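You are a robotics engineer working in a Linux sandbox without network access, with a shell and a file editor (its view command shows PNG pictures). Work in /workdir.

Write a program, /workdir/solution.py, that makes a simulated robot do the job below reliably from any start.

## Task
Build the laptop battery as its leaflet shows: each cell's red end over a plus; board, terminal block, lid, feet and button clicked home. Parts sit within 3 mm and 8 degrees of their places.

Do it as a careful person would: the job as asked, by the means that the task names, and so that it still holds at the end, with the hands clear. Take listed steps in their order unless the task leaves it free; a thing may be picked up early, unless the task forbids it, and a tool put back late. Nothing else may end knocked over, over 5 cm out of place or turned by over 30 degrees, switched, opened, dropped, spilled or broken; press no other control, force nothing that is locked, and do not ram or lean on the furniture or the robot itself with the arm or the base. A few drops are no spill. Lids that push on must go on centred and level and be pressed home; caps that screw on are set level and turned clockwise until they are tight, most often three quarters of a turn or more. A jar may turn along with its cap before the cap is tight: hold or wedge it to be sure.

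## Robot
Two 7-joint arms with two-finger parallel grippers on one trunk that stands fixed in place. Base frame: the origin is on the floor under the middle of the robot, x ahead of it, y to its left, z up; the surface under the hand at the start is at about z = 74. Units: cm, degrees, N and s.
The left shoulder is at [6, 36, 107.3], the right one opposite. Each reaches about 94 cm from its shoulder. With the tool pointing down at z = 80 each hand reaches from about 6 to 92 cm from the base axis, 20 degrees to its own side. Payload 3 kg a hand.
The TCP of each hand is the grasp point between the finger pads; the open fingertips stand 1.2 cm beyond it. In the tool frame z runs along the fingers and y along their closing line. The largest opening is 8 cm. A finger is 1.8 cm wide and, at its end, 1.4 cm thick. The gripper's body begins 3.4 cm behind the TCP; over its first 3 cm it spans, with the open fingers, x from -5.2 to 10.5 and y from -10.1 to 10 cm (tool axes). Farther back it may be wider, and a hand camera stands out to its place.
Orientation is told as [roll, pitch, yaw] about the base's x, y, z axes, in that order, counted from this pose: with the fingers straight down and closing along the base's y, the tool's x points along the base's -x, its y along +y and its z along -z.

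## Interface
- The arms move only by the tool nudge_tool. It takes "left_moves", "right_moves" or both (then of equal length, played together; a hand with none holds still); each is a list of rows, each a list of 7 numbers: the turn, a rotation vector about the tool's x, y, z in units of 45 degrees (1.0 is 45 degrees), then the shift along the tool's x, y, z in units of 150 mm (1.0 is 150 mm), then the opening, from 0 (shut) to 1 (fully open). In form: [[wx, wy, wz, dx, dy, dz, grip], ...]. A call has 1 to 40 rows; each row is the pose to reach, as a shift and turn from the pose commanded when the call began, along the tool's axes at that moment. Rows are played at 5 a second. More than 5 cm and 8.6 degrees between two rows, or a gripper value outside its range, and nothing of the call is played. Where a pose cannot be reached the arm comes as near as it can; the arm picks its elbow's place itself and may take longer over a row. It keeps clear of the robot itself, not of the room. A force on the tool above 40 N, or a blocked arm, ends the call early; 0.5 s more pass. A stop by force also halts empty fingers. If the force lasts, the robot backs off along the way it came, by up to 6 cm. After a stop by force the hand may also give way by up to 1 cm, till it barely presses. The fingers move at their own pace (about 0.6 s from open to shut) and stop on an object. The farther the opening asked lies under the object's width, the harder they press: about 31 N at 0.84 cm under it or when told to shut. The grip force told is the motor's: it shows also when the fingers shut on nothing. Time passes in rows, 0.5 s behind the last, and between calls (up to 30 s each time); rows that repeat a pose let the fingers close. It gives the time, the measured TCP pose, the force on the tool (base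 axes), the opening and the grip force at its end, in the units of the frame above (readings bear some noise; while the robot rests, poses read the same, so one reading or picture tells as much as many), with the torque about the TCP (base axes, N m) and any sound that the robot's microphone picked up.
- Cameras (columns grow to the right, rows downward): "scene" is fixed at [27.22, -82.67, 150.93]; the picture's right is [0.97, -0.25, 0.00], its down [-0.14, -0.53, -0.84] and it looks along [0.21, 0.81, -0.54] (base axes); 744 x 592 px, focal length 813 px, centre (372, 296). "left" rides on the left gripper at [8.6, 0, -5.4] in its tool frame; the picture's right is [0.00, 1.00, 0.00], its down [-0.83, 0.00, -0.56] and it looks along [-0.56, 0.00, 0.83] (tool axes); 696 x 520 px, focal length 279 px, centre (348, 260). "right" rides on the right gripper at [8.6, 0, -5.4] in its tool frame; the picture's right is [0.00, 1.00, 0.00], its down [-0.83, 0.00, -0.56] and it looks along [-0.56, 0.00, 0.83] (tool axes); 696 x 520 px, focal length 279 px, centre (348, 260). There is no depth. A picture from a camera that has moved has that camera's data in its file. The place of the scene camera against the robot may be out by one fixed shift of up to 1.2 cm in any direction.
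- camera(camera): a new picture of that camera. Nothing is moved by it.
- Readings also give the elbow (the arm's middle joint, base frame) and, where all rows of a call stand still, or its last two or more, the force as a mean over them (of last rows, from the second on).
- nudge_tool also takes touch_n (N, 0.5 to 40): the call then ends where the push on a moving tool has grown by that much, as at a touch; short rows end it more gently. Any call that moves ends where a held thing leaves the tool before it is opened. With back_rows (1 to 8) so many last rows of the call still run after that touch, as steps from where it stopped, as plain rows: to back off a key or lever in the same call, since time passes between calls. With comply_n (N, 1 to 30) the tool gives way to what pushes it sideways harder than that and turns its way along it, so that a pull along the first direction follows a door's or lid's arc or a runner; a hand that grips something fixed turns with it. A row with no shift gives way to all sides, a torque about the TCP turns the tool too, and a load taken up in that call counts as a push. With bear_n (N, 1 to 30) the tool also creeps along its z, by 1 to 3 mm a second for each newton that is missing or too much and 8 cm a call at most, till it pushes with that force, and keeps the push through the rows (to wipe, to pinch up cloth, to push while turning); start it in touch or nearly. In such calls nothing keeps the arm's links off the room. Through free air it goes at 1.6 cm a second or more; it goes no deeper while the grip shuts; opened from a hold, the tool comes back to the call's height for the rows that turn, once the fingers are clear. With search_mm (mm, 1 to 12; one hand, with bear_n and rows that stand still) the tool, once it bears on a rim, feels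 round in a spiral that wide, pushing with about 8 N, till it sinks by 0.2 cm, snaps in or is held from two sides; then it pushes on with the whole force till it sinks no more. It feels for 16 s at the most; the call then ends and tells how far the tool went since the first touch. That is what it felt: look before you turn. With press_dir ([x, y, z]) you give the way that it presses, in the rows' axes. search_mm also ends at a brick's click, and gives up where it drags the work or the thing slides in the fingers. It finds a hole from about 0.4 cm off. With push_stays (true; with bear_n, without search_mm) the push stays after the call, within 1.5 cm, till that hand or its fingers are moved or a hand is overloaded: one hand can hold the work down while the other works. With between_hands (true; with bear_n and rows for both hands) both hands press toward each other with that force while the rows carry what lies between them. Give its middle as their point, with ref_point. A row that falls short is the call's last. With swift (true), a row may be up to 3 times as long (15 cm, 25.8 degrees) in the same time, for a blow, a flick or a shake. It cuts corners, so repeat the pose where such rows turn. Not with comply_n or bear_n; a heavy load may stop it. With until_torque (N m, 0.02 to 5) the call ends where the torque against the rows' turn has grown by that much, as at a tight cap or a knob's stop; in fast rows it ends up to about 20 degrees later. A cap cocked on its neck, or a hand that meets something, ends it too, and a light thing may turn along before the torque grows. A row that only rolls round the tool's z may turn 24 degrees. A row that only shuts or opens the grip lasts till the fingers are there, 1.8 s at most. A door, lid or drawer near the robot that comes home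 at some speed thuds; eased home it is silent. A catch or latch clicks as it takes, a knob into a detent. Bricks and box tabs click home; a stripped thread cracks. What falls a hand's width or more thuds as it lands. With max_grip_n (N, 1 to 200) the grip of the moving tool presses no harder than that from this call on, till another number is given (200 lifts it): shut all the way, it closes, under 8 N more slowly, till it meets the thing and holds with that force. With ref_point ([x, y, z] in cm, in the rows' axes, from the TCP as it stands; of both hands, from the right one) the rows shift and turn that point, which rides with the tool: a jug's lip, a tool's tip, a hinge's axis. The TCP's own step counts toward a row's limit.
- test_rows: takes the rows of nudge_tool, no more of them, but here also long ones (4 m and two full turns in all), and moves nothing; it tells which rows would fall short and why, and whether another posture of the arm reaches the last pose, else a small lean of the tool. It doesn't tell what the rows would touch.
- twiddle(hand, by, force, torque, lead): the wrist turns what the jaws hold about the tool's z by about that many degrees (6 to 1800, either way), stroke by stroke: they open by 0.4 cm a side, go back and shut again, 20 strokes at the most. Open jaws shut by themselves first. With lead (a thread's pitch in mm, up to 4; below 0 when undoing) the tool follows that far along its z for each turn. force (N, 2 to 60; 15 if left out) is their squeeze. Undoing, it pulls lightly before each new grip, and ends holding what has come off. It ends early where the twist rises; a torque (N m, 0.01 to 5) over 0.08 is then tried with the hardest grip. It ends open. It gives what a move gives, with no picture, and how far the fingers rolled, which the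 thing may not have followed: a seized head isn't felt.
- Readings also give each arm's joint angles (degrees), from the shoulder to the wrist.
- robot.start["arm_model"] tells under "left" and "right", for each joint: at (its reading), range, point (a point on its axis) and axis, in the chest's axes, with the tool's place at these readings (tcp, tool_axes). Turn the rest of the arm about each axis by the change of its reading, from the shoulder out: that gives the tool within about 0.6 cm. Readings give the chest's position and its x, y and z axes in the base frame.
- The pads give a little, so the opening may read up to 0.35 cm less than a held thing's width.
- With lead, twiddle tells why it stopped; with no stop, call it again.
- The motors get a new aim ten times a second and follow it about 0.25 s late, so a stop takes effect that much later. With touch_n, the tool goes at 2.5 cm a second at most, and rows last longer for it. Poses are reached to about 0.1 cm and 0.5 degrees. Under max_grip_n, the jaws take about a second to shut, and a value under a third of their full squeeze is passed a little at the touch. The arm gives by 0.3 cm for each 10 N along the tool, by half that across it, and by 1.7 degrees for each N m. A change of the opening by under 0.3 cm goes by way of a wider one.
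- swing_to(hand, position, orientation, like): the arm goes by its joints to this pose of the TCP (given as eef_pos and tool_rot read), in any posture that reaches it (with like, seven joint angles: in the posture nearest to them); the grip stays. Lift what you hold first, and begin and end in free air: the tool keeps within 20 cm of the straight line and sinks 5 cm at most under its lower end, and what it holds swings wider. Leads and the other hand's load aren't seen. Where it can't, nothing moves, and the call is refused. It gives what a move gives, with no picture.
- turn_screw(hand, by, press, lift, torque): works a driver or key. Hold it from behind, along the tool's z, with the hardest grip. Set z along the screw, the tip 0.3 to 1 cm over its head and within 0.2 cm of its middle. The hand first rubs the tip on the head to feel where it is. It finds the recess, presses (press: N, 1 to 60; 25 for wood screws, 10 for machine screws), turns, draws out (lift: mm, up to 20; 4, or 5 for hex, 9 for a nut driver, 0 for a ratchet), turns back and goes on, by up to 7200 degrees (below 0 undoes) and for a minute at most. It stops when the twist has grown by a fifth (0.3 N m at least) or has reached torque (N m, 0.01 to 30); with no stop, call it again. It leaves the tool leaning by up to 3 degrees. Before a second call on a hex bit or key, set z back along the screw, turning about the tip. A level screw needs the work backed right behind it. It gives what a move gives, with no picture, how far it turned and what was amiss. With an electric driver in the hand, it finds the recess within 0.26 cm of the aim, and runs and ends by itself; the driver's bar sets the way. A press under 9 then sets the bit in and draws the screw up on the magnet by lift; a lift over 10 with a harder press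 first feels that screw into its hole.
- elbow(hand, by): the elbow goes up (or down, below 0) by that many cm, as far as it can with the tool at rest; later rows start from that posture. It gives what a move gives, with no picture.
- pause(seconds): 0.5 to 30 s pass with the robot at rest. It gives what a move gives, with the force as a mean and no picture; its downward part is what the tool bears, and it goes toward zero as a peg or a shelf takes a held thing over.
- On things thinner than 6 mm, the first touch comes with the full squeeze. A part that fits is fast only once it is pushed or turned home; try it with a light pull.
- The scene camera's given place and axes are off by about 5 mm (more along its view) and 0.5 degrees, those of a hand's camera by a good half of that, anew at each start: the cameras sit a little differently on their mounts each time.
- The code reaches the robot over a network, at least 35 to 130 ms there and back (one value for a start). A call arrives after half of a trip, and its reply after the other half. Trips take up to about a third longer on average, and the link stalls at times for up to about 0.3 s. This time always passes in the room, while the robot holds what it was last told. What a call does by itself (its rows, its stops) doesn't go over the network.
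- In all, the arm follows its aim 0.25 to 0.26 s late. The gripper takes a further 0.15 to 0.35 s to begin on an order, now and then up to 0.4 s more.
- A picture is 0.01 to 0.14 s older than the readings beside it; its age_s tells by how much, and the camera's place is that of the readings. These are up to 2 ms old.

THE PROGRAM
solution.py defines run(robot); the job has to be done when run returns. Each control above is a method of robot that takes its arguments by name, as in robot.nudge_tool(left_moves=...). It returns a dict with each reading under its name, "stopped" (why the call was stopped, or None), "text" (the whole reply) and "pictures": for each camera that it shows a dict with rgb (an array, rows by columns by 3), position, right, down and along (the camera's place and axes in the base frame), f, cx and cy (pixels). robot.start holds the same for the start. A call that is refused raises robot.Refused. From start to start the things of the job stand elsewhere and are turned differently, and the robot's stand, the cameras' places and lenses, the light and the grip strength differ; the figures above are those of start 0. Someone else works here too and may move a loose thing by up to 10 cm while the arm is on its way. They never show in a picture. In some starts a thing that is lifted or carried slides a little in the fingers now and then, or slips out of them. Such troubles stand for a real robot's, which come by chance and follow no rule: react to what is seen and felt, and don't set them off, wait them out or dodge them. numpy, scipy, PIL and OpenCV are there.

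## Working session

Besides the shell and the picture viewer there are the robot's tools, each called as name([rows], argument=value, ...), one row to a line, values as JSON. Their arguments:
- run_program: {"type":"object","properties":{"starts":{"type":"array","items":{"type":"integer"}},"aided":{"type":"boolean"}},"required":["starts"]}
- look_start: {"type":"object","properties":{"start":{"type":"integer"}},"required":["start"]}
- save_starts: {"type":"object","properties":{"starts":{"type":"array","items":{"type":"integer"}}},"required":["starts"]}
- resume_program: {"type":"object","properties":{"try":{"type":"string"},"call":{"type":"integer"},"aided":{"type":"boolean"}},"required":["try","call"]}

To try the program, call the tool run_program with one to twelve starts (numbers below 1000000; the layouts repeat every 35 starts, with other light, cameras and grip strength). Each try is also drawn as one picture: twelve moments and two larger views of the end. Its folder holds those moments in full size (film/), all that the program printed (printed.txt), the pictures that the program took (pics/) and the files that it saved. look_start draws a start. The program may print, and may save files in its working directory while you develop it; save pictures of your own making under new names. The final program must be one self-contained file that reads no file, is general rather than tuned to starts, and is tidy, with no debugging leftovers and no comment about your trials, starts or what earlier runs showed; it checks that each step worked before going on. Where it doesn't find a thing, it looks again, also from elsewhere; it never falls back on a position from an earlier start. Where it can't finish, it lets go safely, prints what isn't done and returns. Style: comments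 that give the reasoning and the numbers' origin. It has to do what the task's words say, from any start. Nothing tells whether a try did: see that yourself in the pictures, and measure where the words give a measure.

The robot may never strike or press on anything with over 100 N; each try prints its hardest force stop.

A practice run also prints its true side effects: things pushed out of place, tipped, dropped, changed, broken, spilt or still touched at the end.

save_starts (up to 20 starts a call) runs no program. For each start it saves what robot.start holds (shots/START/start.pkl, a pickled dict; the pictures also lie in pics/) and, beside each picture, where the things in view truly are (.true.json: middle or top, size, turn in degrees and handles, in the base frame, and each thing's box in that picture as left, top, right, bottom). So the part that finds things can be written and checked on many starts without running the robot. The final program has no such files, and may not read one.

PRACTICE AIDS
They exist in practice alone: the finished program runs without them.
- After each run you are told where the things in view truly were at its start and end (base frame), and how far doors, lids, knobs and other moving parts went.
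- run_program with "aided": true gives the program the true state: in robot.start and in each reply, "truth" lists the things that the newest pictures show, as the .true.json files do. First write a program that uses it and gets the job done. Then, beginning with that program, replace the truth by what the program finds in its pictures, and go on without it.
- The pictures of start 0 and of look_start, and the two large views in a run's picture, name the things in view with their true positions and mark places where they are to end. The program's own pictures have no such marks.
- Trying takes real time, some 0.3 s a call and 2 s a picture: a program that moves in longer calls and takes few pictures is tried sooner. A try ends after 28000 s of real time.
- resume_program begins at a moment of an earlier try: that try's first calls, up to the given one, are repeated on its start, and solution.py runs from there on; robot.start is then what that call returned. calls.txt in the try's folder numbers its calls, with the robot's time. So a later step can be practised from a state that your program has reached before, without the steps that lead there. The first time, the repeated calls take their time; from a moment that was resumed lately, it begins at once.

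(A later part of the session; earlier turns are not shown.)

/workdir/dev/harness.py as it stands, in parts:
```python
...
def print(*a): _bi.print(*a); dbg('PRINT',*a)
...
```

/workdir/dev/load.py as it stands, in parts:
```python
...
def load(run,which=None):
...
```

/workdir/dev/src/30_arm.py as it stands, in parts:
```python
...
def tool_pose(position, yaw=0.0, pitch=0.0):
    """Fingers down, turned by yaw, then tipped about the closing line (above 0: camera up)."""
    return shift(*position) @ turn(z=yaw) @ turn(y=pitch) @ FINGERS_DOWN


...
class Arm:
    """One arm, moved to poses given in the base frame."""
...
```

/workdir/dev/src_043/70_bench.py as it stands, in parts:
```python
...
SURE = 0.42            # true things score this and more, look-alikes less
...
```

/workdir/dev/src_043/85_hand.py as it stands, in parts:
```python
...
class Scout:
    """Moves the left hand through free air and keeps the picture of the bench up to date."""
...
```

```bash
cd /workdir && ./mk && ./lg 043 213 44 75 130; sed -n 560,571p runs/043_start200/log.txt | cut -c1-120; sed -n 1,5p runs/043_start213/calls.txt; sed -n 58,62p runs/043_start213/calls.txt; cat dev/harness.py
```

```text
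  . 44 t58  [56.88 41.91 91.05] [0.0 12.1 0.0] F [0.2 1.3 0.5] w 8.0   
STOCK lid 0.79 cell 0.73 cell 0.71 cell 0.71 cell 0.69 cell 0.68 cell 0.67 block 0.57 utton 0.61 board 0.65 foot 0.64 foot 0.63 pl
PLAN contact plate True 0.16 [59.34  5.18 76.22  0.02 -0.    0.   29.46] 0.48
  . 46 t73  [59.51 5.48 78.86] [-0.2 0.1 29.4] F [0.3 1.0 0.5] w 1.95   
THERE contact plate False 1 0.3 [-0.01 -0.09  0.01  0.07 -0.29  0.19] 0.78 0.98 True
  . 48 t74 T8.0 [59.32 4.99 77.69] [-0.2 0.1 29.4] F [-0.4 0.4 -0.7] w 1.95   
  . 49 t75  [59.24 5.03 77.68] [-0.2 0.1 29.9] F [-0.7 -0.4 0.5] w 1.95   
  . 50 t76  [59.23 5.03 77.67] [-0.2 0.1 29.9] F [-0.4 0.6 0.7] w 1.95   
  . 51 t77  [59.24 5.14 77.66] [0.2 -0.3 29.4] F [0.5 -1.0 -0.4] w 1.95   
  . 52 t81 T4.0 [59.21 5.08 76.18] [-0.3 -0.3 29.4] F [-0.9 -0.2 0.2] w 1.95   | plate [-0.1  0.1  1.3] tilt 0
  . 53 t82  [59.21 5.08 76.18] [-0.3 -0.3 29.4] F [0.4 -0.5 -0.3] w 0.41   | plate [-0.1 -0.   1.2] tilt 1
  . 54 t84  [59.22 5.09 79.63] [-0.3 -0.3 29.4] F [0.2 -0.1 0.3] w 0.41   | plate [-0.1  0.1  1.2] tilt 1
  . 55 t89  [68.55 28.44 79.67] [-0.2 -0.1 0.4] F [-0.3 0.7 -0.7] w 0.01 the held thing left the tool
PRINT Looking again as the hand did not arrive (stopped the held thing left the tool).
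  . 56 t90  [68.48 28.36 81.72] [-0.2 -0.1 0.4] F [-0.6 0.1 -0.5] w 0.01   
  . 57 t92  [80.95 32.14 88.06] [0.1 11.9 30.3] F [-0.1 0.3 0.8] w 7.99   
  . 59 t93  [71.81 37.35 87.77] [0.1 11.9 30.3] F [0.1 0.0 1.3] w 7.99   
  . 61 t95  [71.92 27.0 87.97] [0.1 11.9 30.4] F [-0.6 0.3 -0.6] w 7.99   
THERE cell False 2 0.3 [-0.01 -0.01 -0.   -0.   -0.13 -0.04] 0.77 0.86 True
THERE cell False 1 0.3 [-0.01  0.05 -0.02  0.   -0.08 -0.06] 0.72 0.8 True
THERE cell False 2 0.3 [ 0.01  0.03 -0.03  0.   -0.11  0.03] 0.68 0.91 True
  . 63 t102  [74.84 20.59 86.33] [0.1 11.9 30.5] F [-0.5 -0.1 0.8] w 7.99   
  . 65 t104  [80.42 31.46 86.09] [-0.3 12.3 60.4] F [-0.3 0.5 0.2] w 7.99   
  . 67 t106  [75.08 36.83 86.13] [-0.3 12.2 30.7] F [1.0 -0.5 0.3] w 7.99   
  . 69 t108  [66.81 28.97 86.15] [0.1 11.9 30.4] F [0.4 0.4 -1.0] w 7.99   
EXAMINED contact plate [68.72 25.06 75.98] 0.68 [68.72 25.08 76.03] [ 0.   -1.   -0.05] 0.7
PLAN contact plate False 5.28 [ 68.73  25.87  77.4   -0.37 -28.41   0.   -89.76] 5.2
  . 71 t112  [62.62 15.47 91.26] [0.1 0.1 30.5] F [0.1 0.1 0.5] w 6.59   
  . 72 t114 {'hand': 'left' 'like': [62.0 29.0 -45.0 115.0 27.0 47.0 32.0]} [62.62 15.48 92.26] [0.2 0.0 30.5] F [0.2 0.1 0.9] w 6
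  . 73 t119  [68.65 25.83 79.01] [-0.5 -28.5 -89.6] F [-0.6 -0.2 0.4] w 6.59   
THERE contact plate False 1 0.3 [-0.03 -0.01 -0.03  0.51 -0.73  0.13] 0.61 0.86 True
  . 75 t120 T8.0 [68.7 25.92 78.8] [-0.1 -29.1 -90.2] F [-0.8 -0.9 -0.2] w 6.59   
THERE cell True 3 0.3 [ 0.08 -0.05  0.04  0.   -0.15  0.22] 0.73 0.88 True
  . 403 t762  [57.68, 5.3, 86.26] [0.1, 11.7, -151.6] F [-0.3, -0.1, -0.2] w 7.99 q [51, 26, -19, 121, -5, 29, -113] e 2
  . 404 pic 89
  . 405 t764  [65.0, 13.67, 86.28] [0.1, 12.1, -151.7] F [-0.8, -0.2, -0.4] w 7.99 q [41, 29, -19, 116, -1, 29, -126] e 
  . 406 pic 90
     truth contact plate [63.6 14.2 76. ] uvz [ 1.34 -0.11  1.99] yaw 90.0 tilt 0 tool [-3.11 -1.15  9.84] held 
  . 407 t765  [56.98, 21.48, 86.3] [0.1, 12.2, -151.7] F [0.4, 0.1, 0.2] w 7.99 q [41, 16, -23, 137, -7, 19, -126] e 28 
  . 408 pic 91
  . 409 t767  [50.74, 14.05, 84.98] [0.0, 25.0, -151.8] F [0.0, 0.0, -0.7] w 7.99 q [76, 20, -48, 144, -35, 12, -86] e 2
  . 410 pic 92
EXAMINED contact plate [63.69 16.84 76.05] 0.73 [63.69 16.83 76.07] [ 0.02 -1.   -0.06] 0.69
PLAN contact plate False 5.28 [ 63.67  17.6   77.44  -0.03 -27.5    0.   -88.63] 5.2
1 2.0 s nudge_tool
2 4.5 s nudge_tool
3 6.5 s nudge_tool
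4 6.6 s camera
5 10.3 s nudge_tool
58 91.8 s camera
59 93.4 s nudge_tool
60 93.5 s camera
61 95.0 s nudge_tool
62 95.1 s camera


# ======================= practice harness (not part of the final program) =======================
import json as _json, time as _time, traceback as _tb, builtins as _bi
np.set_printoptions(suppress=True, linewidth=200)
_LOG = open('log.txt', 'w'); _META = open('views.jsonl', 'w'); _T0=_time.time()
def dbg(*a): _bi.print(*[np.round(x,2) if isinstance(x,(np.ndarray,float)) else x for x in a], file=_LOG, flush=True)
def print(*a): _bi.print(*a); dbg('PRINT',*a)
def _near(r):
    ro, pi, ya = r['left_tool_rot']; T = shift(*r['left_eef_pos']) @ turn(z=ya) @ turn(y=pi) @ turn(x=ro) @ FINGERS_DOWN
    ts = [(norm(np.array(t['centre']) - place_of(T)), i, t) for i, t in enumerate(r.get('truth') or [])]
    if not ts or min(ts)[0] > 2.5: return ''
    t = min(ts)[2]
    return '| %s %s tilt %s' % (t['name'][-5:], np.round(carry(inv(T), t['centre']), 1), t['tilt'])
class _Spy:
    def __init__(s, robot):
        s._r = robot; s.start = robot.start; s.Refused = robot.Refused; s.last = robot.start; s.n = 0; s.pics = 0; s.truth = robot.start.get('truth')
    def __getattr__(s, name):
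        f = getattr(s._r, name)
        def call(**kw):
            r = f(**kw); s.n += 1
            if name == 'camera':
                s.truth = r.get('truth'); p = r['pictures'][kw['camera']]
                _META.write(_json.dumps(dict(n=s.n, cam=kw['camera'], pos=s.last['left_eef_pos'], rot=s.last['left_tool_rot'], w=s.last['left_width'], truth=s.truth)) + '\n'); _META.flush()
                dbg('  . %d pic %d' % (s.n, s.pics)); s.pics += 1
            elif name == 'test_rows': dbg('  . %d test' % s.n, r['text'][:150])
            else:
                s.last = r
                extra = {k: v for k, v in r.items() if not k.startswith(('left_', 'right_', 'chest', 'stop', 'left joints', 'right joints')) and k not in ('text', 'truth', 'pictures', 'time_s')}
                dbg('  . %d t%.0f' % (s.n, r['time_s']), {k: np.round(v).tolist() if k == 'like' else v for k, v in kw.items() if not k.endswith(('moves','_dir','tion'))} or '', r['left_eef_pos'], r['left_tool_rot'], 'F', r['left_contact_force'], 'w', r['left_width'], 'q', [round(q) for q in r['left_joint angles']], 'e', round(r['left_elbow'][1]), (r['stopped'] or '')[8:100], extra or '', _near(r))
            return r
        return call
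_explore = Scout.explore
def _ex(self):
    try: _explore(self)
    finally:
        if self.bench: np.savez('cal.npz', tray=self.bench.frame, mount=self.camera.mount, tone=self.camera.table_tone)
Scout.explore = _ex
_look = Scout.look
def _lk(self):
    v = _look(self)
    if SPY.truth and self.bench:
        for t in SPY.truth:
            c = np.array(t['centre'])
            if norm((c - place_of(v.tool))[:2]) < 2.6: dbg('     truth', t['name'], c, 'uvz', carry(inv(self.bench.frame), c), 'yaw', t['yaw'], 'tilt', t['tilt'], 'tool', carry(inv(v.tool), c), 'held', place_of(self.held.pose) if self.held else '')
    return v
Scout.look = _lk
_run = run
def run(robot):
    global SPY
    SPY = _Spy(robot)
    try: _run(SPY)
    except BaseException:
        dbg(_tb.format_exc()); raise
    finally: dbg('REAL', round(_time.time()-_T0), 'cpu', round(_time.process_time()))
```

resume_program(try="043_start213", call=57, aided=true)

```text
start 213: the program crashed; ended at 92 s after 0 calls; force stops 0; side effects: none; picture: runs/044_start213/film.png
truly, at the start (base frame, cm): battery cell middle [59.7, 33.8, 75.1], turned -74.0 degrees; battery cell middle [47.7, 20.5, 74.9], turned 125.0 degrees; battery cell middle [64.4, 49.4, 74.9], turned 157.0 degrees; battery cell middle [81.3, 30.0, 74.9], turned 170.0 degrees; battery cell middle [84.8, 49.9, 74.9], turned -108.0 degrees; battery cell middle [75.1, 41.1, 75.4], turned -54.0 degrees; contact plate middle [59.3, 5.2, 74.9], turned 120.0 degrees; contact plate middle [49.8, 30.9, 74.9], turned -179.0 degrees; contact plate middle [55.0, 48.4, 74.9], turned 32.0 degrees; contact plate middle [82.1, -10.5, 74.9], turned 79.0 degrees; protection board middle [56.2, 10.5, 75.4], turned -90.0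 degrees; terminal block middle [61.7, -0.8, 75.2], turned -14.0 degrees; battery lid middle [81.6, 12.4, 74.9], turned -98.0 degrees; battery foot middle [48.1, 10.9, 74.5], turned -14.0 degrees; battery foot middle [48.1, 0.4, 74.5], turned -135.0 degrees; release button middle [60.3, -7.1, 74.6], turned -56.0 degrees
truly, at the end (base frame, cm): battery cell middle [59.7, 33.8, 75.1], turned -74.0 degrees; battery cell middle [47.7, 20.5, 74.9], turned 125.0 degrees; battery cell middle [64.4, 49.4, 74.9], turned 157.0 degrees; battery cell middle [81.3, 30.0, 74.9], turned 170.0 degrees; battery cell middle [84.8, 49.9, 74.9], turned -108.0 degrees; battery cell middle [75.1, 41.1, 75.4], turned -54.0 degrees; contact plate middle [68.7, 25.1, 76.0], turned -175.0 degrees; contact plate middle [49.8, 30.9, 74.9], turned -179.0 degrees; contact plate middle [55.0, 48.4, 74.9], turned 32.0 degrees; contact plate middle [82.1, -10.5, 74.9], turned 79.0 degrees; protection board middle [56.2, 10.5, 75.4], turned -90.0 degrees; terminal block middle [61.7, -0.8, 75.2], turned -14.0 degrees; battery lid middle [81.6, 12.4, 74.9], turned -98.0 degrees; battery foot middle [48.1, 10.9, 74.5], turned -14.0 degrees; battery foot middle [48.1, 0.4, 74.5], turned -135.0 degrees; release button middle [60.3, -7.1, 74.6], turned -56.0 degrees
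Traceback (most recent call last):
  File "solution.py", line 2451, in run
    try: _run(SPY)
         ~~~~^^^^^
  File "solution.py", line 2389, in run
    builder = Builder(robot)
  File "solution.py", line 2080, in __init__
    super().__init__(robot)
    ~~~~~~~~~~~~~~~~^^^^^^^
  File "solution.py", line 1890, in __init__
    self.camera = Camera(inv(self.arm.pose) @ camera_pose(robot.start["pictures"]["left"]))
                                                          ~~~~~~~~~~~~~~~~~~~~~~~^^^^^^^^
KeyError: 'left'
```

resume_program(try="043_start213", call=58, aided=true)

```text
start 213: the program ran to its end; ended at 284 s after 70 calls; force stops 0; side effects: none; picture: runs/045_start213/film.png
truly, at the start (base frame, cm): battery cell middle [59.7, 33.8, 75.1], turned -74.0 degrees; battery cell middle [47.7, 20.5, 74.9], turned 125.0 degrees; battery cell middle [64.4, 49.4, 74.9], turned 157.0 degrees; battery cell middle [81.3, 30.0, 74.9], turned 170.0 degrees; battery cell middle [84.8, 49.9, 74.9], turned -108.0 degrees; battery cell middle [75.1, 41.1, 75.4], turned -54.0 degrees; contact plate middle [59.3, 5.2, 74.9], turned 120.0 degrees; contact plate middle [49.8, 30.9, 74.9], turned -179.0 degrees; contact plate middle [55.0, 48.4, 74.9], turned 32.0 degrees; contact plate middle [82.1, -10.5, 74.9], turned 79.0 degrees; protection board middle [56.2, 10.5, 75.4], turned -90.0 degrees; terminal block middle [61.7, -0.8, 75.2], turned -14.0 degrees; battery lid middle [81.6, 12.4, 74.9], turned -98.0 degrees; battery foot middle [48.1, 10.9, 74.5], turned -14.0 degrees; battery foot middle [48.1, 0.4, 74.5], turned -135.0 degrees; release button middle [60.3, -7.1, 74.6], turned -56.0 degrees
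truly, at the end (base frame, cm): battery cell middle [59.7, 33.8, 75.1], turned -74.0 degrees; battery cell middle [47.7, 20.5, 74.9], turned 125.0 degrees; battery cell middle [64.4, 49.4, 74.9], turned 157.0 degrees; battery cell middle [81.3, 30.0, 74.9], turned 170.0 degrees; battery cell middle [84.8, 49.9, 74.9], turned -108.0 degrees; battery cell middle [75.1, 41.1, 75.4], turned -54.0 degrees; contact plate middle [68.7, 25.1, 76.0], turned -179.0 degrees; contact plate middle [49.8, 30.9, 74.9], turned -179.0 degrees; contact plate middle [55.0, 48.4, 74.9], turned 32.0 degrees; contact plate middle [82.1, -10.5, 74.9], turned 79.0 degrees; protection board middle [56.2, 10.5, 75.4], turned -90.0 degrees; terminal block middle [61.7, -0.8, 75.2], turned -14.0 degrees; battery lid middle [81.6, 12.4, 74.9], turned -98.0 degrees; battery foot middle [48.1, 10.9, 74.5], turned -14.0 degrees; battery foot middle [48.1, 0.4, 74.5], turned -135.0 degrees; release button middle [60.3, -7.1, 74.6], turned -56.0 degrees
Looking again, as there is no free way.
Looking again, as there is no free way.
Looking again, as there is no free way.
Looking again, as there is no free way.
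Looking again, as there is no free way.
Looking again, as there is no free way.
Looking again, as there is no free way.
Looking again, as there is no free way.
Looking again, as there is no free way.
Looking again, as there is no free way.
Not built in: contact plate, contact plate, contact plate, contact plate, cell, cell, cell, cell, cell, cell, board, terminal block, lid, foot, foot, button.
```

```bash
cd /workdir && ./lg 045 213 0 50 170 | head -50; grep "^  \. [0-9]* t" runs/045_start213/log.txt | head -3 | cut -c1-200
```

```text
  . 1 t94  [80.94 32.15 88.12] [0.1 11.8 30.3] F [1.0 -0.1 0.2] w 7.97   
  . 2 t97  [80.95 32.16 88.08] [0.1 11.8 30.3] F [0.3 -0.1 -0.1] w 7.97   
  . 3 t100  [54.8 21.72 99.85] [0.1 10.0 0.3] F [-0.3 0.7 -0.4] w 7.97   
  . 5 t103  [69.73 14.77 83.63] [-0.3 -0.3 -84.9] F [0.3 0.4 0.4] w 7.97   
  . 7 t105  [69.5 12.63 82.61] [0.3 23.9 -84.9] F [0.6 0.4 0.2] w 7.97   
  . 9 t109  [77.62 15.25 84.57] [-0.1 0.0 0.0] F [0.1 0.2 -0.3] w 7.97   
  . 11 t112  [70.32 17.82 82.66] [0.4 24.1 75.0] F [0.2 -0.2 -0.1] w 7.97   
  . 13 t114  [71.17 15.53 83.61] [-0.2 0.0 74.9] F [-0.7 -1.1 -0.1] w 7.97   
  . 15 t117  [68.74 17.68 78.42] [0.0 0.0 -0.2] F [0.3 0.8 0.9] w 0.0   
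  . 16 t122 T4.0 [68.8 17.77 77.02] [0.0 0.1 -0.2] F [1.0 0.4 -0.1] w 0.0 TOUCH
FELT 0.0 1.78 -0.01
  . 17 t123  [68.59 17.7 83.05] [0.0 0.1 0.4] F [0.2 -1.0 1.9] w 0.0   
  . 18 t126  [70.89 35.81 97.57] [-0.2 0.2 75.1] F [-0.3 -0.1 -0.4] w 7.98   
  . 20 t129  [60.19 11.48 95.29] [0.2 18.0 0.4] F [-0.7 0.0 -0.5] w 7.98   
  . 22 t132  [56.89 -8.52 90.76] [-0.1 12.0 0.1] F [0.0 -0.5 -0.5] w 7.98   
  . 24 t134  [73.14 -5.62 92.56] [0.1 -0.1 -0.1] F [0.3 -0.2 0.9] w 7.98   
  . 26 t136  [78.46 5.68 92.66] [0.1 -0.1 -0.1] F [0.4 -0.2 0.2] w 7.98   
  . 28 t137  [80.96 11.54 92.7] [0.1 -0.1 -0.1] F [0.2 -0.4 0.0] w 7.98   
  . 30 t139  [71.83 8.34 90.97] [0.0 11.9 0.4] F [0.4 -0.4 0.9] w 7.98   
  . 32 t141  [57.14 8.22 90.59] [0.0 12.0 -0.1] F [-0.5 -0.8 -0.2] w 7.98   
  . 34 t143  [56.81 25.21 91.16] [0.0 12.0 -0.1] F [1.0 -0.1 0.1] w 7.98   
STOCK lid 0.79 cell 0.79 cell 0.77 cell 0.75 cell 0.65 cell 0.65 cell 0.63 block 0.57 utton 0.61 board 0.70 foot 0.67 foot 0.59 plate 0.77 plate 0.60 plate 0.51 plate 0.4
PLAN contact plate True 0.18 [ 70.28  42.14  77.02   6.25 -14.9    0.    32.44] 0.48
PRINT Looking again as there is no free way.
THERE cell False 3 0.3 [ 0.01  0.01 -0.    0.   -0.03 -0.09] 0.8 0.9 True
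THERE cell False 3 0.3 [ 0.    0.   -0.03  0.   -0.19 -0.07] 0.79 0.77 True
THERE foot False 3 0.3 [-0.01  0.01 -0.   -0.03 -0.1  -0.  ] 0.59 0.94 True
THERE contact plate False 3 0.3 [ 0.    0.01  0.    0.05 -0.13 -0.03] 0.77 0.99 True
PLAN contact plate True 0.49 [ 49.74  30.93  76.24   0.06   0.     0.   -88.88] 0.48
PRINT Looking again as there is no free way.
THERE cell False 3 0.3 [-0.    0.01 -0.01  0.    0.02 -0.02] 0.79 0.91 True
THERE cell False 3 0.3 [ 0.01  0.   -0.03  0.   -0.19 -0.04] 0.79 0.77 True
THERE foot False 3 0.3 [-0.01  0.01 -0.   -0.   -0.07  0.  ] 0.58 0.94 True
THERE contact plate False 3 0.3 [-0.    0.03 -0.    0.05 -0.12  0.02] 0.77 0.99 True
PLAN contact plate True 0.82 [  70.28   42.14   77.02   -6.25   14.9     0.   -147.56] 0.48
PRINT Looking again as there is no free way.
THERE cell False 3 0.3 [ 0.    0.   -0.   -0.   -0.06 -0.04] 0.8 0.9 True
THERE cell False 3 0.3 [ 0.    0.   -0.03 -0.   -0.19 -0.01] 0.79 0.77 True
THERE foot False 3 0.3 [-0.01  0.01 -0.   -0.01 -0.09  0.  ] 0.56 0.94 True
THERE contact plate False 3 0.3 [-0.    0.01  0.    0.03 -0.12 -0.08] 0.77 0.99 True
PLAN contact plate True 1.26 [49.74 30.93 76.24  0.   -0.06  0.    1.12] 5.2
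PRINT Looking again as there is no free way.
  . 1 t94  [80.94, 32.15, 88.12] [0.1, 11.8, 30.3] F [1.0, -0.1, 0.2] w 7.97 q [1, 59, 1, 53, 6, 78, 30] e 35   
  . 2 t97  [80.95, 32.16, 88.08] [0.1, 11.8, 30.3] F [0.3, -0.1, -0.1] w 7.97 q [1, 59, 1, 53, 6, 78, 30] e 35   
  . 3 t100  [54.8, 21.72, 99.85] [0.1, 10.0, 0.3] F [-0.3, 0.7, -0.4] w 7.97 q [7, 3, 8, 124, 2, 62, 15] e 34   
```

```bash
cd /workdir && python - <<'E'
import pickle
s=pickle.load(open('shots/3/start.pkl','rb')); m=s['arm_model']['left']; print({k:m[k] for k in ('at','tcp','tool_axes')}, s['left_eef_pos'], s['left_joint angles'], s['chest position'])
E
cat > dev/resume.py <<'E'


# ---- practice only: a resumed try starts away from the readings that arm_model was made for ----
_arm_init = Arm.__init__
def _ainit(self, robot, side):
    _arm_init(self, robot, side)
    m = robot.start["arm_model"][side]
    self.first_joints = np.array(m["at"], float)
    self.first_pose = tool_pose(np.add(m["tcp"], robot.start["chest position"]))
Arm.__init__ = _ainit
_stock = Scout.take_stock
def _ts(self, sweep, least, fallen):
    _stock(self, sweep, SURE if not fallen else least, fallen)
    if not fallen: _stock(self, sweep, least, True)
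Scout.take_stock = _ts
E
./mk dev/resume.py
```

```text
{'at': [2.26, 0.7, -0.34, 130.21, 0.0, 49.09, 1.9], 'tcp': [57.83, 34.26, -8.12], 'tool_axes': [[-1.0, 0.0003, 0.0], [0.0003, 1.0, 0.0], [0.0, 0.0, -1.0]]} [57.84, 34.26, 99.19] [2.3, 0.7, -0.3, 130.2, 0.0, 49.1, 1.9] [0.01, 0.0, 107.32]
```

resume_program(try="043_start213", call=58, aided=true)

```text
start 213: the program ran to its end; ended at 1102 s after 558 calls; force stops 0; side effects: none; picture: runs/046_start213/film.png
truly, at the start (base frame, cm): battery cell middle [59.7, 33.8, 75.1], turned -74.0 degrees; battery cell middle [47.7, 20.5, 74.9], turned 125.0 degrees; battery cell middle [64.4, 49.4, 74.9], turned 157.0 degrees; battery cell middle [81.3, 30.0, 74.9], turned 170.0 degrees; battery cell middle [84.8, 49.9, 74.9], turned -108.0 degrees; battery cell middle [75.1, 41.1, 75.4], turned -54.0 degrees; contact plate middle [59.3, 5.2, 74.9], turned 120.0 degrees; contact plate middle [49.8, 30.9, 74.9], turned -179.0 degrees; contact plate middle [55.0, 48.4, 74.9], turned 32.0 degrees; contact plate middle [82.1, -10.5, 74.9], turned 79.0 degrees; protection board middle [56.2, 10.5, 75.4], turned -90.0 degrees; terminal block middle [61.7, -0.8, 75.2], turned -14.0 degrees; battery lid middle [81.6, 12.4, 74.9], turned -98.0 degrees; battery foot middle [48.1, 10.9, 74.5], turned -14.0 degrees; battery foot middle [48.1, 0.4, 74.5], turned -135.0 degrees; release button middle [60.3, -7.1, 74.6], turned -56.0 degrees
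truly, at the end (base frame, cm): terminal block middle [68.8, 3.0, 76.3], turned -90.0 degrees; battery lid middle [68.8, 15.4, 76.9], turned -90.0 degrees; battery foot middle [68.7, 7.0, 77.8], turned 0.0 degrees; battery foot middle [68.8, 26.2, 77.8], turned -136.0 degrees; release button middle [68.8, 21.6, 77.9], turned -91.0 degrees; cell rest middle [68.2, 40.0, 74.3], turned -90.0 degrees; slotted stand middle [56.2, 18.5, 74.6], turned -90.0 degrees; battery shell middle [68.8, 15.4, 75.4], turned -90.0 degrees
The battery is built.
```

```bash
cd /workdir; tail -1 runs/046_start213/log.txt; grep -n "^EXAMINED\|^PLAN contact\|^STOCK\|PRINT" runs/046_start213/log.txt | cut -c1-160; ls runs/046_start213/pics | wc -l; for r in runs/043_*; do tail -1 $r/log.txt; done | tr '\n' ';'; uptime
```

```text
REAL 1022 cpu 56
57:EXAMINED contact plate [56.07 40.07 75.4 ] 0.36 [58.78 44.24 74.97] [ 0.01 -0.21  0.98] 0.31
63:EXAMINED contact plate [ 99.87 -10.74  74.94] 0.2
73:EXAMINED contact plate [68.71 25.04 76.15] 0.66 [68.73 25.05 76.12] [ 0.   -0.99  0.11] 0.63
83:EXAMINED contact plate [66.92 29.7  76.51] 0.31 [68.7  25.04 76.06] [ 0.   -1.    0.09] 0.7
84:STOCK lid 0.81 cell 0.72 cell 0.72 cell 0.70 cell 0.69 cell 0.69 cell 0.69 block 0.58 utton 0.63 board 0.65 foot 0.69 foot 0.66 plate 0.65 plate 0.60 plate 0
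85:PLAN contact plate False 5.28 [ 68.73  24.35  77.53   0.05 -24.91   0.    90.02] 5.2
112:EXAMINED contact plate [56.06  2.98 75.  ] 0.0 [56.66  3.74 74.25] [0.5  0.87 0.  ] 0.72
113:PLAN contact plate True 0.33 [ 49.76  30.94  76.29  -0.02   0.     0.   -88.97] 0.48
146:PLAN contact plate True 3.11 [ 55.48  47.67  76.38   0.02  25.02   0.   -57.96] 0.48
181:PLAN contact plate False 5.68 [ 56.24   3.01  75.57  -0.02 -31.04   0.    59.97] 5.2
209:EXAMINED contact plate [56.11  2.96 75.02] 0.0 [56.06  2.88 74.94] [-0. -0. -1.] 0.69
210:PLAN contact plate True 0.33 [ 56.06   2.88  76.26  -0.02   0.02   0.   -30.59] 0.48
243:PLAN contact plate False 5.66 [  80.02  -10.04   76.3     0.01   42.      0.   -191.15] 0.48
269:EXAMINED contact plate [ 53.12 -10.52  74.91] 0.0 [ 53.12 -10.52  74.86] [-0.  0.  1.] 0.66
270:PLAN contact plate True 0.05 [  53.12  -10.52   76.18    0.03    0.01    0.   -161.25] 0.48
415:EXAMINED cell [ 53.06 -10.52  74.88] 0.0 [ 53.14 -10.53  74.91] [-0.  0.  1.] 0.71
473:EXAMINED cell [ 53.07 -10.49  74.89] 0.0 [ 53.04 -10.51  74.89] [-0. -0.  1.] 0.74
535:EXAMINED cell [ 53.08 -10.51  74.92] 0.0 [ 53.11 -10.52  74.89] [-0. -0.  1.] 0.73
800:PRINT The battery is built.
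242
REAL 1029 cpu 42;REAL 1034 cpu 41;REAL 1056 cpu 43;REAL 1090 cpu 53;REAL 914 cpu 41;REAL 1069 cpu 53;REAL 974 cpu 39;REAL 1137 cpu 48;REAL 1231 cpu 135;REAL 531 cpu 97;REAL 1155 cpu 61;REAL 1297 cpu 100; 08:20:51 up 18:55,  0 users,  load average: 0.00, 0.02, 0.23
```

```bash
cd /workdir && ./mkfinal && cp solution.py dev/final_047.py && cp -r dev/src dev/src_047 && python -c "import ast;ast.parse(open('solution.py').read())" && wc -l solution.py && grep -c dbg solution.py
```

```text
2387 solution.py
0
```

run_program(starts=[224,225,226,227,228,229,230,231,232,233,234,235])

```text
start 224: the program ran to its end; ended at 759 s after 459 calls; force stops 0; side effects: none; picture: runs/047_start224/film.png
truly, at the start (base frame, cm): battery cell middle [57.8, 37.7, 74.9], turned 166.0 degrees; battery cell middle [74.1, 50.1, 75.2], turned -105.0 degrees; battery cell middle [43.8, 43.3, 74.9], turned 46.0 degrees; battery cell middle [65.2, 39.2, 75.5], turned -112.0 degrees; battery cell middle [51.7, 50.3, 75.2], turned 127.0 degrees; battery cell middle [57.9, 53.8, 74.9], turned -108.0 degrees; contact plate middle [80.6, 43.1, 74.9], turned 85.0 degrees; contact plate middle [63.6, 0.3, 74.9], turned -43.0 degrees; contact plate middle [72.4, 5.2, 74.9], turned 18.0 degrees; contact plate middle [56.2, 2.0, 74.9], turned 17.0 degrees; protection board middle [51.5, 16.2, 75.4], turned -96.0 degrees; terminal block middle [43.3, 15.8, 75.2], turned 110.0 degrees; battery lid middle [76.9, 24.6, 74.9], turned 99.0 degrees; battery foot middle [44.2, 1.5, 74.5], turned 151.0 degrees; battery foot middle [43.9, 7.0, 74.5], turned -52.0 degrees; release button middle [43.1, 23.2, 74.6], turned -173.0 degrees
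truly, at the end (base frame, cm): terminal block middle [63.7, 8.1, 76.3], turned 90.0 degrees; battery lid middle [63.7, 20.5, 76.9], turned -90.0 degrees; battery foot middle [63.8, 12.1, 77.8], turned 138.0 degrees; battery foot middle [63.7, 31.3, 77.8], turned -37.0 degrees; release button middle [63.7, 26.7, 77.9], turned -90.0 degrees; cell rest middle [63.2, 45.0, 74.3], turned -90.0 degrees; slotted stand middle [52.3, 24.2, 74.6], turned -96.0 degrees
The battery is built.

start 225: the program ran to its end; ended at 950 s after 552 calls; force stops 0; side effects: none; picture: runs/047_start225/film.png
truly, at the start (base frame, cm): battery cell middle [71.0, 60.2, 74.9], turned -50.0 degrees; battery cell middle [57.2, 50.0, 75.3], turned 90.0 degrees; battery cell middle [77.4, 45.6, 74.9], turned 85.0 degrees; battery cell middle [62.2, 50.9, 75.4], turned -123.0 degrees; battery cell middle [45.6, 59.7, 74.9], turned -158.0 degrees; battery cell middle [46.4, 41.2, 74.9], turned 87.0 degrees; contact plate middle [44.4, 52.0, 74.9], turned 65.0 degrees; contact plate middle [52.0, 41.4, 74.9], turned 122.0 degrees; contact plate middle [48.3, 7.1, 74.9], turned -152.0 degrees; contact plate middle [44.0, 14.1, 74.9], turned 128.0 degrees; protection board middle [52.7, 15.3, 75.4], turned -86.0 degrees; terminal block middle [51.8, -0.1, 75.2], turned -18.0 degrees; battery lid middle [74.3, 25.7, 74.9], turned -89.0 degrees; battery foot middle [54.4, 9.7, 74.5], turned 103.0 degrees; battery foot middle [63.3, 1.3, 74.5], turned -118.0 degrees; release button middle [56.2, 3.5, 74.6], turned -77.0 degrees
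truly, at the end (base frame, cm): terminal block middle [63.7, 13.1, 76.3], turned -90.0 degrees; battery lid middle [63.7, 25.5, 76.9], turned -90.0 degrees; battery foot middle [63.8, 36.3, 77.8], turned 103.0 degrees; battery foot middle [63.7, 17.1, 77.8], turned -104.0 degrees; release button middle [63.8, 31.7, 77.9], turned -91.0 degrees
Looking again, as the hand did not arrive (stopped in row 22 (left hand): the held thing left the tool; the commanded pose is now the measured one).
Looking again, as the cell is no longer where it was.
Looking again, as the hand did not arrive (stopped in row 9 (left hand): the held thing left the tool; the commanded pose is now the measured one).
The battery is built.

start 226: the program ran to its end; ended at 754 s after 430 calls; force stops 0; side effects: none; picture: runs/047_start226/film.png
truly, at the start (base frame, cm): battery cell middle [63.9, 60.6, 74.9], turned 18.0 degrees; battery cell middle [40.0, 51.7, 74.9], turned -159.0 degrees; battery cell middle [40.5, 38.7, 74.9], turned 93.0 degrees; battery cell middle [65.5, 42.6, 74.9], turned 165.0 degrees; battery cell middle [54.3, 44.8, 75.2], turned -114.0 degrees; battery cell middle [43.4, 46.2, 75.2], turned -3.0 degrees; contact plate middle [46.1, 7.3, 74.9], turned -126.0 degrees; contact plate middle [60.5, -0.5, 74.9], turned -121.0 degrees; contact plate middle [41.5, 1.1, 74.9], turned 154.0 degrees; contact plate middle [40.2, 19.2, 74.9], turned 125.0 degrees; protection board middle [47.6, 20.8, 75.4], turned -95.0 degrees; terminal block middle [59.5, 4.5, 75.2], turned 164.0 degrees; battery lid middle [69.8, 27.1, 74.9], turned -92.0 degrees; battery foot middle [70.4, 9.4, 74.5], turned 85.0 degrees; battery foot middle [80.1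, 10.8, 74.5], turned 3.0 degrees; release button middle [46.1, 13.5, 74.6], turned -87.0 degrees
truly, at the end (base frame, cm): terminal block middle [58.7, 13.1, 76.3], turned 90.0 degrees; battery lid middle [58.7, 25.5, 76.9], turned -90.0 degrees; battery foot middle [58.8, 36.3, 77.8], turned 100.0 degrees; battery foot middle [58.7, 17.1, 77.8], turned 3.0 degrees; release button middle [58.7, 31.7, 77.9], turned -90.0 degrees; slotted stand middle [48.2, 28.8, 74.6], turned -95.0 degrees; cell rest middle [57.3, 49.7, 74.3], turned -89.0 degrees; battery shell middle [58.7, 25.5, 75.4], turned -90.0 degrees
The battery is built.

start 227: the program ran to its end; ended at 1004 s after 566 calls; force stops 0; side effects: none; picture: runs/047_start227/film.png
truly, at the start (base frame, cm): battery cell middle [51.0, 71.8, 74.9], turned -169.0 degrees; battery cell middle [41.3, 53.8, 75.1], turned 132.0 degrees; battery cell middle [35.1, 60.5, 75.2], turned 6.0 degrees; battery cell middle [61.5, 70.0, 74.9], turned -53.0 degrees; battery cell middle [37.6, 67.9, 74.9], turned 11.0 degrees; battery cell middle [61.7, 57.8, 75.2], turned 35.0 degrees; contact plate middle [51.9, 54.8, 74.6], turned 90.0 degrees; contact plate middle [35.4, 17.5, 74.9], turned 160.0 degrees; contact plate middle [46.1, 13.0, 74.9], turned -57.0 degrees; contact plate middle [39.5, 12.5, 74.9], turned -151.0 degrees; protection board middle [39.0, 28.7, 75.4], turned -90.0 degrees; terminal block middle [30.1, 30.6, 75.2], turned 77.0 degrees; battery lid middle [59.5, 33.5, 74.9], turned 79.0 degrees; battery foot middle [44.0, 17.2, 74.5], turned 157.0 degrees; battery foot middle [53.3, 17.0, 74.5], turned -115.0 degrees; release button middle [31.9, 24.9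, 74.6], turned 110.0 degrees
truly, at the end (base frame, cm): terminal block middle [48.7, 23.1, 76.3], turned 90.0 degrees; battery lid middle [48.7, 35.5, 76.9], turned -90.0 degrees; battery foot middle [48.8, 27.1, 77.8], turned 172.0 degrees; battery foot middle [48.6, 46.3, 77.8], turned -111.0 degrees; release button middle [48.7, 41.7, 77.9], turned 90.0 degrees; cell rest middle [48.2, 60.0, 74.3], turned -90.0 degrees; slotted stand middle [39.1, 36.6, 74.6], turned -90.0 degrees; battery shell middle [48.7, 35.5, 75.4], turned -90.0 degrees; charger middle [47.5, -77.0, 75.0], turned -85.0 degrees
Looking again, as the contact plate is no longer where it was.
The battery is built.

start 228: the program ran to its end; ended at 994 s after 569 calls; force stops 0; side effects: none; picture: runs/047_start228/film.png
truly, at the start (base frame, cm): battery cell middle [33.0, 28.0, 74.9], turned 83.0 degrees; battery cell middle [35.8, 52.3, 74.9], turned 70.0 degrees; battery cell middle [47.7, 27.5, 74.9], turned -101.0 degrees; battery cell middle [80.5, 46.2, 74.9], turned -64.0 degrees; battery cell middle [49.5, 37.2, 74.9], turned -154.0 degrees; battery cell middle [63.0, 31.8, 74.9], turned -96.0 degrees; contact plate middle [64.2, 55.7, 74.9], turned 44.0 degrees; contact plate middle [43.8, 11.3, 75.2], turned 27.0 degrees; contact plate middle [40.5, 40.8, 75.3], turned 120.0 degrees; contact plate middle [38.0, 5.9, 74.9], turned -74.0 degrees; protection board middle [41.2, 15.5, 75.4], turned -90.0 degrees; terminal block middle [46.1, -2.2, 75.2], turned 28.0 degrees; battery lid middle [65.7, 7.5, 74.9], turned 81.0 degrees; battery foot middle [65.4, 23.9, 74.5], turned -7.0 degrees; battery foot middle [71.4, 29.5, 74.5], turned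 -35.0 degrees; release button middle [40.9, -0.3, 74.6], turned -92.0 degrees
truly, at the end (base frame, cm): terminal block middle [53.8, 8.1, 76.3], turned 90.0 degrees; battery lid middle [53.8, 20.5, 76.9], turned -90.0 degrees; battery foot middle [53.8, 31.3, 77.8], turned -7.0 degrees; battery foot middle [53.7, 12.1, 77.8], turned -19.0 degrees; release button middle [53.8, 26.7, 77.9], turned -90.0 degrees; slotted stand middle [41.2, 23.4, 74.6], turned -90.0 degrees; cell rest middle [53.2, 45.0, 74.3], turned -90.0 degrees; battery shell middle [53.8, 20.5, 75.4], turned -90.0 degrees
Looking again, as the contact plate is no longer where it was.
The battery is built.

start 229: the program ran to its end; ended at 898 s after 483 calls; force stops 0; side effects: none; picture: runs/047_start229/film.png
truly, at the start (base frame, cm): battery cell middle [37.0, 50.7, 75.2], turned -177.0 degrees; battery cell middle [42.9, 18.8, 74.9], turned 98.0 degrees; battery cell middle [66.7, 47.4, 74.9], turned -108.0 degrees; battery cell middle [63.2, 60.4, 74.9], turned -38.0 degrees; battery cell middle [54.5, 56.1, 75.1], turned -136.0 degrees; battery cell middle [32.4, 58.5, 74.9], turned 101.0 degrees; contact plate middle [45.1, 59.8, 74.9], turned 18.0 degrees; contact plate middle [41.8, 7.2, 74.9], turned 180.0 degrees; contact plate middle [34.9, 34.2, 75.2], turned 30.0 degrees; contact plate middle [33.8, 42.0, 74.9], turned 22.0 degrees; protection board middle [34.8, 14.2, 75.4], turned -94.0 degrees; terminal block middle [54.6, 0.3, 75.2], turned 157.0 degrees; battery lid middle [60.1, 25.0, 74.9], turned -92.0 degrees; battery foot middle [60.0, 0.6, 74.5], turned 81.0 degrees; battery foot middle [54.1, 13.5, 74.5], turned 102.0 degrees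; release button middle [30.2, 41.4, 74.6], turned 87.0 degrees
truly, at the end (base frame, cm): terminal block middle [48.7, 13.1, 76.3], turned 90.0 degrees; battery lid middle [48.7, 25.5, 76.9], turned -90.0 degrees; battery foot middle [48.7, 36.3, 77.8], turned 80.0 degrees; battery foot middle [48.7, 17.1, 77.8], turned 117.0 degrees; release button middle [48.7, 31.7, 77.9], turned 90.0 degrees; cell rest middle [49.8, 49.6, 74.3], turned -90.0 degrees; slotted stand middle [35.4, 22.2, 74.6], turned -94.0 degrees; parts stand middle [46.2, -66.0, 74.7], turned -90.0 degrees; battery shell middle [48.7, 25.5, 75.4], turned -90.0 degrees
Looking again, as there is no free way.
Looking again, as the hand did not rise (stopped in row 3 (left hand): the held thing left the tool; the commanded pose is now the measured one).
The battery is built.

start 230: the program ran to its end; ended at 804 s after 457 calls; force stops 0; side effects: none; picture: runs/047_start230/film.png
truly, at the start (base frame, cm): battery cell middle [38.4, 26.4, 74.9], turned 94.0 degrees; battery cell middle [58.3, 49.8, 74.9], turned -116.0 degrees; battery cell middle [61.5, 39.3, 75.3], turned -93.0 degrees; battery cell middle [42.2, 48.3, 74.9], turned 76.0 degrees; battery cell middle [42.0, 38.9, 74.9], turned 26.0 degrees; battery cell middle [71.4, 37.1, 75.3], turned -18.0 degrees; contact plate middle [48.5, 27.8, 75.2], turned 30.0 degrees; contact plate middle [42.3, 30.6, 74.9], turned -8.0 degrees; contact plate middle [59.9, -5.4, 74.9], turned -70.0 degrees; contact plate middle [77.5, 26.8, 74.9], turned 173.0 degrees; protection board middle [46.4, 7.9, 75.4], turned -91.0 degrees; terminal block middle [39.0, 0.3, 75.2], turned 5.0 degrees; battery lid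 middle [69.2, 12.9, 74.9], turned -94.0 degrees; battery foot middle [54.4, -4.9, 74.5], turned -9.0 degrees; battery foot middle [37.8, 13.0, 74.5], turned 33.0 degrees; release button middle [50.9, -10.3, 74.6], turned -162.0 degrees
truly, at the end (base frame, cm): terminal block middle [58.8, 3.1, 76.3], turned 90.0 degrees; battery lid middle [58.8, 15.5, 76.9], turned -90.0 degrees; battery foot middle [58.7, 7.1, 77.8], turned -10.0 degrees; battery foot middle [58.8, 26.3, 77.8], turned 33.0 degrees; release button middle [58.8, 21.7, 77.9], turned -90.0 degrees; cell rest middle [59.2, 37.4, 74.3], turned -93.0 degrees; slotted stand middle [46.5, 15.9, 74.6], turned -91.0 degrees; battery shell middle [58.8, 15.5, 75.4], turned -90.0 degrees
The battery is built.

start 231: the program ran to its end; ended at 1040 s after 582 calls; force stops 0; side effects: none; picture: runs/047_start231/film.png
truly, at the start (base frame, cm): battery cell middle [68.2, 33.0, 74.9], turned -15.0 degrees; battery cell middle [54.1, 18.9, 74.9], turned -105.0 degrees; battery cell middle [71.2, 40.0, 75.3], turned -90.0 degrees; battery cell middle [79.0, 36.5, 75.3], turned -95.0 degrees; battery cell middle [57.4, 46.9, 74.9], turned 41.0 degrees; battery cell middle [88.9, 42.0, 74.9], turned -92.0 degrees; contact plate middle [66.4, 24.9, 74.5], turned 155.0 degrees; contact plate middle [67.8, -3.7, 74.9], turned -31.0 degrees; contact plate middle [62.9, 4.9, 74.9], turned -74.0 degrees; contact plate middle [53.9, 36.3, 74.9], turned 25.0 degrees; protection board middle [61.2, 10.5, 75.4], turned -90.0 degrees; terminal block middle [58.6, -5.7, 75.2], turned 48.0 degrees; battery lid middle [87.4, 12.9, 74.9], turned 93.0 degrees; battery foot middle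 [60.7, -0.2, 74.5], turned 36.0 degrees; battery foot middle [56.7, 4.7, 74.5], turned 74.0 degrees; release button middle [72.7, -8.7, 74.6], turned 70.0 degrees
truly, at the end (base frame, cm): terminal block middle [73.7, 3.1, 76.3], turned 90.0 degrees; battery lid middle [73.7, 15.5, 76.9], turned -90.0 degrees; battery foot middle [73.7, 26.3, 77.8], turned 35.0 degrees; battery foot middle [73.7, 7.1, 77.8], turned 88.0 degrees; release button middle [73.7, 21.7, 77.9], turned 90.0 degrees; cell rest middle [73.2, 40.0, 74.3], turned -90.0 degrees; slotted stand middle [61.2, 18.5, 74.6], turned -90.0 degrees; battery shell middle [73.7, 15.5, 75.4], turned -90.0 degrees
Looking again, as the fingers met something beside the contact plate.
Looking again, as the fingers met something beside the contact plate.
The battery is built.

start 232: the program ran to its end; ended at 793 s after 459 calls; force stops 0; side effects: none; picture: runs/047_start232/film.png
truly, at the start (base frame, cm): battery cell middle [43.8, 42.6, 74.9], turned -156.0 degrees; battery cell middle [66.1, 53.5, 74.9], turned -51.0 degrees; battery cell middle [82.6, 44.0, 74.9], turned 77.0 degrees; battery cell middle [51.6, 37.0, 75.2], turned 48.0 degrees; battery cell middle [86.1, 54.2, 74.9], turned -51.0 degrees; battery cell middle [47.0, 52.3, 74.9], turned -126.0 degrees; contact plate middle [57.8, 17.6, 74.9], turned -168.0 degrees; contact plate middle [51.5, -1.9, 74.9], turned -131.0 degrees; contact plate middle [60.0, 44.0, 75.5], turned 58.0 degrees; contact plate middle [62.6, 0.0, 74.9], turned -112.0 degrees; protection board middle [50.4, 9.5, 75.4], turned -88.0 degrees; terminal block middle [48.9, -9.8, 75.2], turned 37.0 degrees; battery lid middle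 [78.0, 19.5, 74.9], turned -100.0 degrees; battery foot middle [43.4, 21.4, 74.5], turned -85.0 degrees; battery foot middle [50.3, 4.5, 74.5], turned -83.0 degrees; release button middle [46.0, 32.3, 74.6], turned -92.0 degrees
truly, at the end (base frame, cm): terminal block middle [63.7, 8.1, 76.3], turned 90.0 degrees; battery lid middle [63.7, 20.5, 76.9], turned -90.0 degrees; battery foot middle [63.8, 12.1, 77.8], turned -70.0 degrees; battery foot middle [63.7, 31.3, 77.8], turned -81.0 degrees; release button middle [63.7, 26.7, 77.9], turned -90.0 degrees; cell rest middle [62.6, 42.6, 74.3], turned -90.0 degrees; slotted stand middle [50.2, 17.5, 74.6], turned -88.0 degrees; battery shell middle [63.7, 20.5, 75.4], turned -90.0 degrees
The battery is built.

start 233: the program ran to its end; ended at 846 s after 479 calls; force stops 0; side effects: none; picture: runs/047_start233/film.png
truly, at the start (base frame, cm): battery cell middle [49.9, 40.4, 74.9], turned -129.0 degrees; battery cell middle [85.2, 48.9, 74.9], turned 150.0 degrees; battery cell middle [77.9, 31.5, 74.9], turned -13.0 degrees; battery cell middle [79.5, 26.6, 74.9], turned 16.0 degrees; battery cell middle [76.1, 44.9, 75.3], turned 75.0 degrees; battery cell middle [84.4, 39.9, 74.9], turned 63.0 degrees; contact plate middle [49.2, 33.3, 74.9], turned -49.0 degrees; contact plate middle [63.5, 40.1, 75.3], turned 98.0 degrees; contact plate middle [66.4, 49.7, 74.9], turned -75.0 degrees; contact plate middle [74.6, -4.6, 74.9], turned -177.0 degrees; protection board middle [58.9, 9.7, 75.4], turned -83.0 degrees; terminal block middle [51.0, -7.3, 75.2], turned -145.0 degrees; battery lid middle [82.5, 8.6, 74.9], turned 90.0 degrees; battery foot middle [58.3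, -2.9, 74.5], turned -161.0 degrees; battery foot middle [50.9, 2.0, 74.5], turned 159.0 degrees; release button middle [62.5, -5.9, 74.6], turned -24.0 degrees
truly, at the end (base frame, cm): terminal block middle [68.7, 3.1, 76.3], turned -90.0 degrees; battery lid middle [68.7, 15.5, 76.9], turned -90.0 degrees; battery foot middle [68.7, 26.3, 77.8], turned -161.0 degrees; battery foot middle [68.7, 7.1, 77.8], turned 174.0 degrees; release button middle [68.7, 21.7, 77.9], turned -90.0 degrees; slotted stand middle [58.0, 17.6, 74.6], turned -83.0 degrees; cell rest middle [67.8, 40.4, 74.3], turned -89.0 degrees; battery shell middle [68.7, 15.5, 75.4], turned -90.0 degrees
The battery is built.

start 234: the program ran to its end; ended at 740 s after 446 calls; force stops 0; side effects: none; picture: runs/047_start234/film.png
truly, at the start (base frame, cm): battery cell middle [62.1, 47.7, 75.3], turned -93.0 degrees; battery cell middle [54.6, 35.5, 74.9], turned 113.0 degrees; battery cell middle [79.8, 32.5, 74.9], turned -33.0 degrees; battery cell middle [61.8, 36.8, 74.9], turned 90.0 degrees; battery cell middle [78.6, 55.0, 74.9], turned 71.0 degrees; battery cell middle [87.3, 39.0, 74.9], turned -83.0 degrees; contact plate middle [60.1, 1.7, 74.9], turned -13.0 degrees; contact plate middle [47.9, 28.9, 74.9], turned -71.0 degrees; contact plate middle [58.7, -4.2, 74.9], turned 60.0 degrees; contact plate middle [65.8, 1.5, 74.9], turned 93.0 degrees; protection board middle [59.0, 11.2, 75.4], turned -86.0 degrees; terminal block middle [56.3, 2.3, 75.2], turned -36.0 degrees; battery lid middle [82.2, 11.5, 74.9], turned -85.0 degrees; battery foot middle [51.8, 3.7, 74.5], turned 105.0 degrees; battery foot middle [51.0, 24.4, 74.5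], turned 41.0 degrees; release button middle [51.6, -4.8, 74.6], turned -158.0 degrees
truly, at the end (base frame, cm): terminal block middle [68.7, 8.1, 76.3], turned -90.0 degrees; battery lid middle [68.7, 20.5, 76.9], turned -90.0 degrees; battery foot middle [68.6, 12.1, 77.8], turned 105.0 degrees; battery foot middle [68.7, 31.3, 77.8], turned 40.0 degrees; release button middle [68.7, 26.7, 77.9], turned -90.0 degrees; slotted stand middle [58.4, 19.1, 74.6], turned -86.0 degrees; cell rest middle [68.2, 45.0, 74.3], turned -90.0 degrees; battery shell middle [68.7, 20.5, 75.4], turned -90.0 degrees
The battery is built.

start 235: the program ran to its end; ended at 852 s after 492 calls; force stops 0; side effects: none; picture: runs/047_start235/film.png
truly, at the start (base frame, cm): battery cell middle [71.4, 50.6, 74.9], turned -180.0 degrees; battery cell middle [59.0, 32.0, 74.9], turned 178.0 degrees; battery cell middle [80.0, 46.9, 74.9], turned -109.0 degrees; battery cell middle [46.1, 33.3, 74.9], turned -3.0 degrees; battery cell middle [44.7, 47.6, 74.9], turned -66.0 degrees; battery cell middle [70.3, 31.5, 74.9], turned 170.0 degrees; contact plate middle [43.5, 19.4, 74.9], turned 56.0 degrees; contact plate middle [58.4, 52.6, 74.9], turned -82.0 degrees; contact plate middle [53.9, 44.8, 74.6], turned 90.0 degrees; contact plate middle [69.3, -8.8, 74.9], turned 58.0 degrees; protection board middle [51.2, 9.2, 75.4], turned -95.0 degrees; terminal block middle [55.7, 1.3, 75.2], turned 70.0 degrees; battery lid middle [76.8, 14.8, 74.9], turned -84.0 degrees; battery foot middle [50.2, 2.3, 74.5], turned -156.0 degrees; battery foot middle [55.4, -10.0, 74.5], turned -132.0 degrees; release button middle [51.3, -10.3, 74.6],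 turned 42.0 degrees
truly, at the end (base frame, cm): terminal block middle [63.7, 3.1, 76.3], turned 90.0 degrees; battery lid middle [63.7, 15.5, 76.9], turned -90.0 degrees; battery foot middle [63.7, 26.3, 77.8], turned -156.0 degrees; battery foot middle [63.7, 7.1, 77.8], turned -118.0 degrees; release button middle [63.7, 21.7, 77.9], turned 89.0 degrees; cell rest middle [63.2, 40.0, 74.3], turned -90.0 degrees; slotted stand middle [51.9, 17.2, 74.6], turned -95.0 degrees; battery shell middle [63.7, 15.5, 75.4], turned -90.0 degrees
The battery is built.
```

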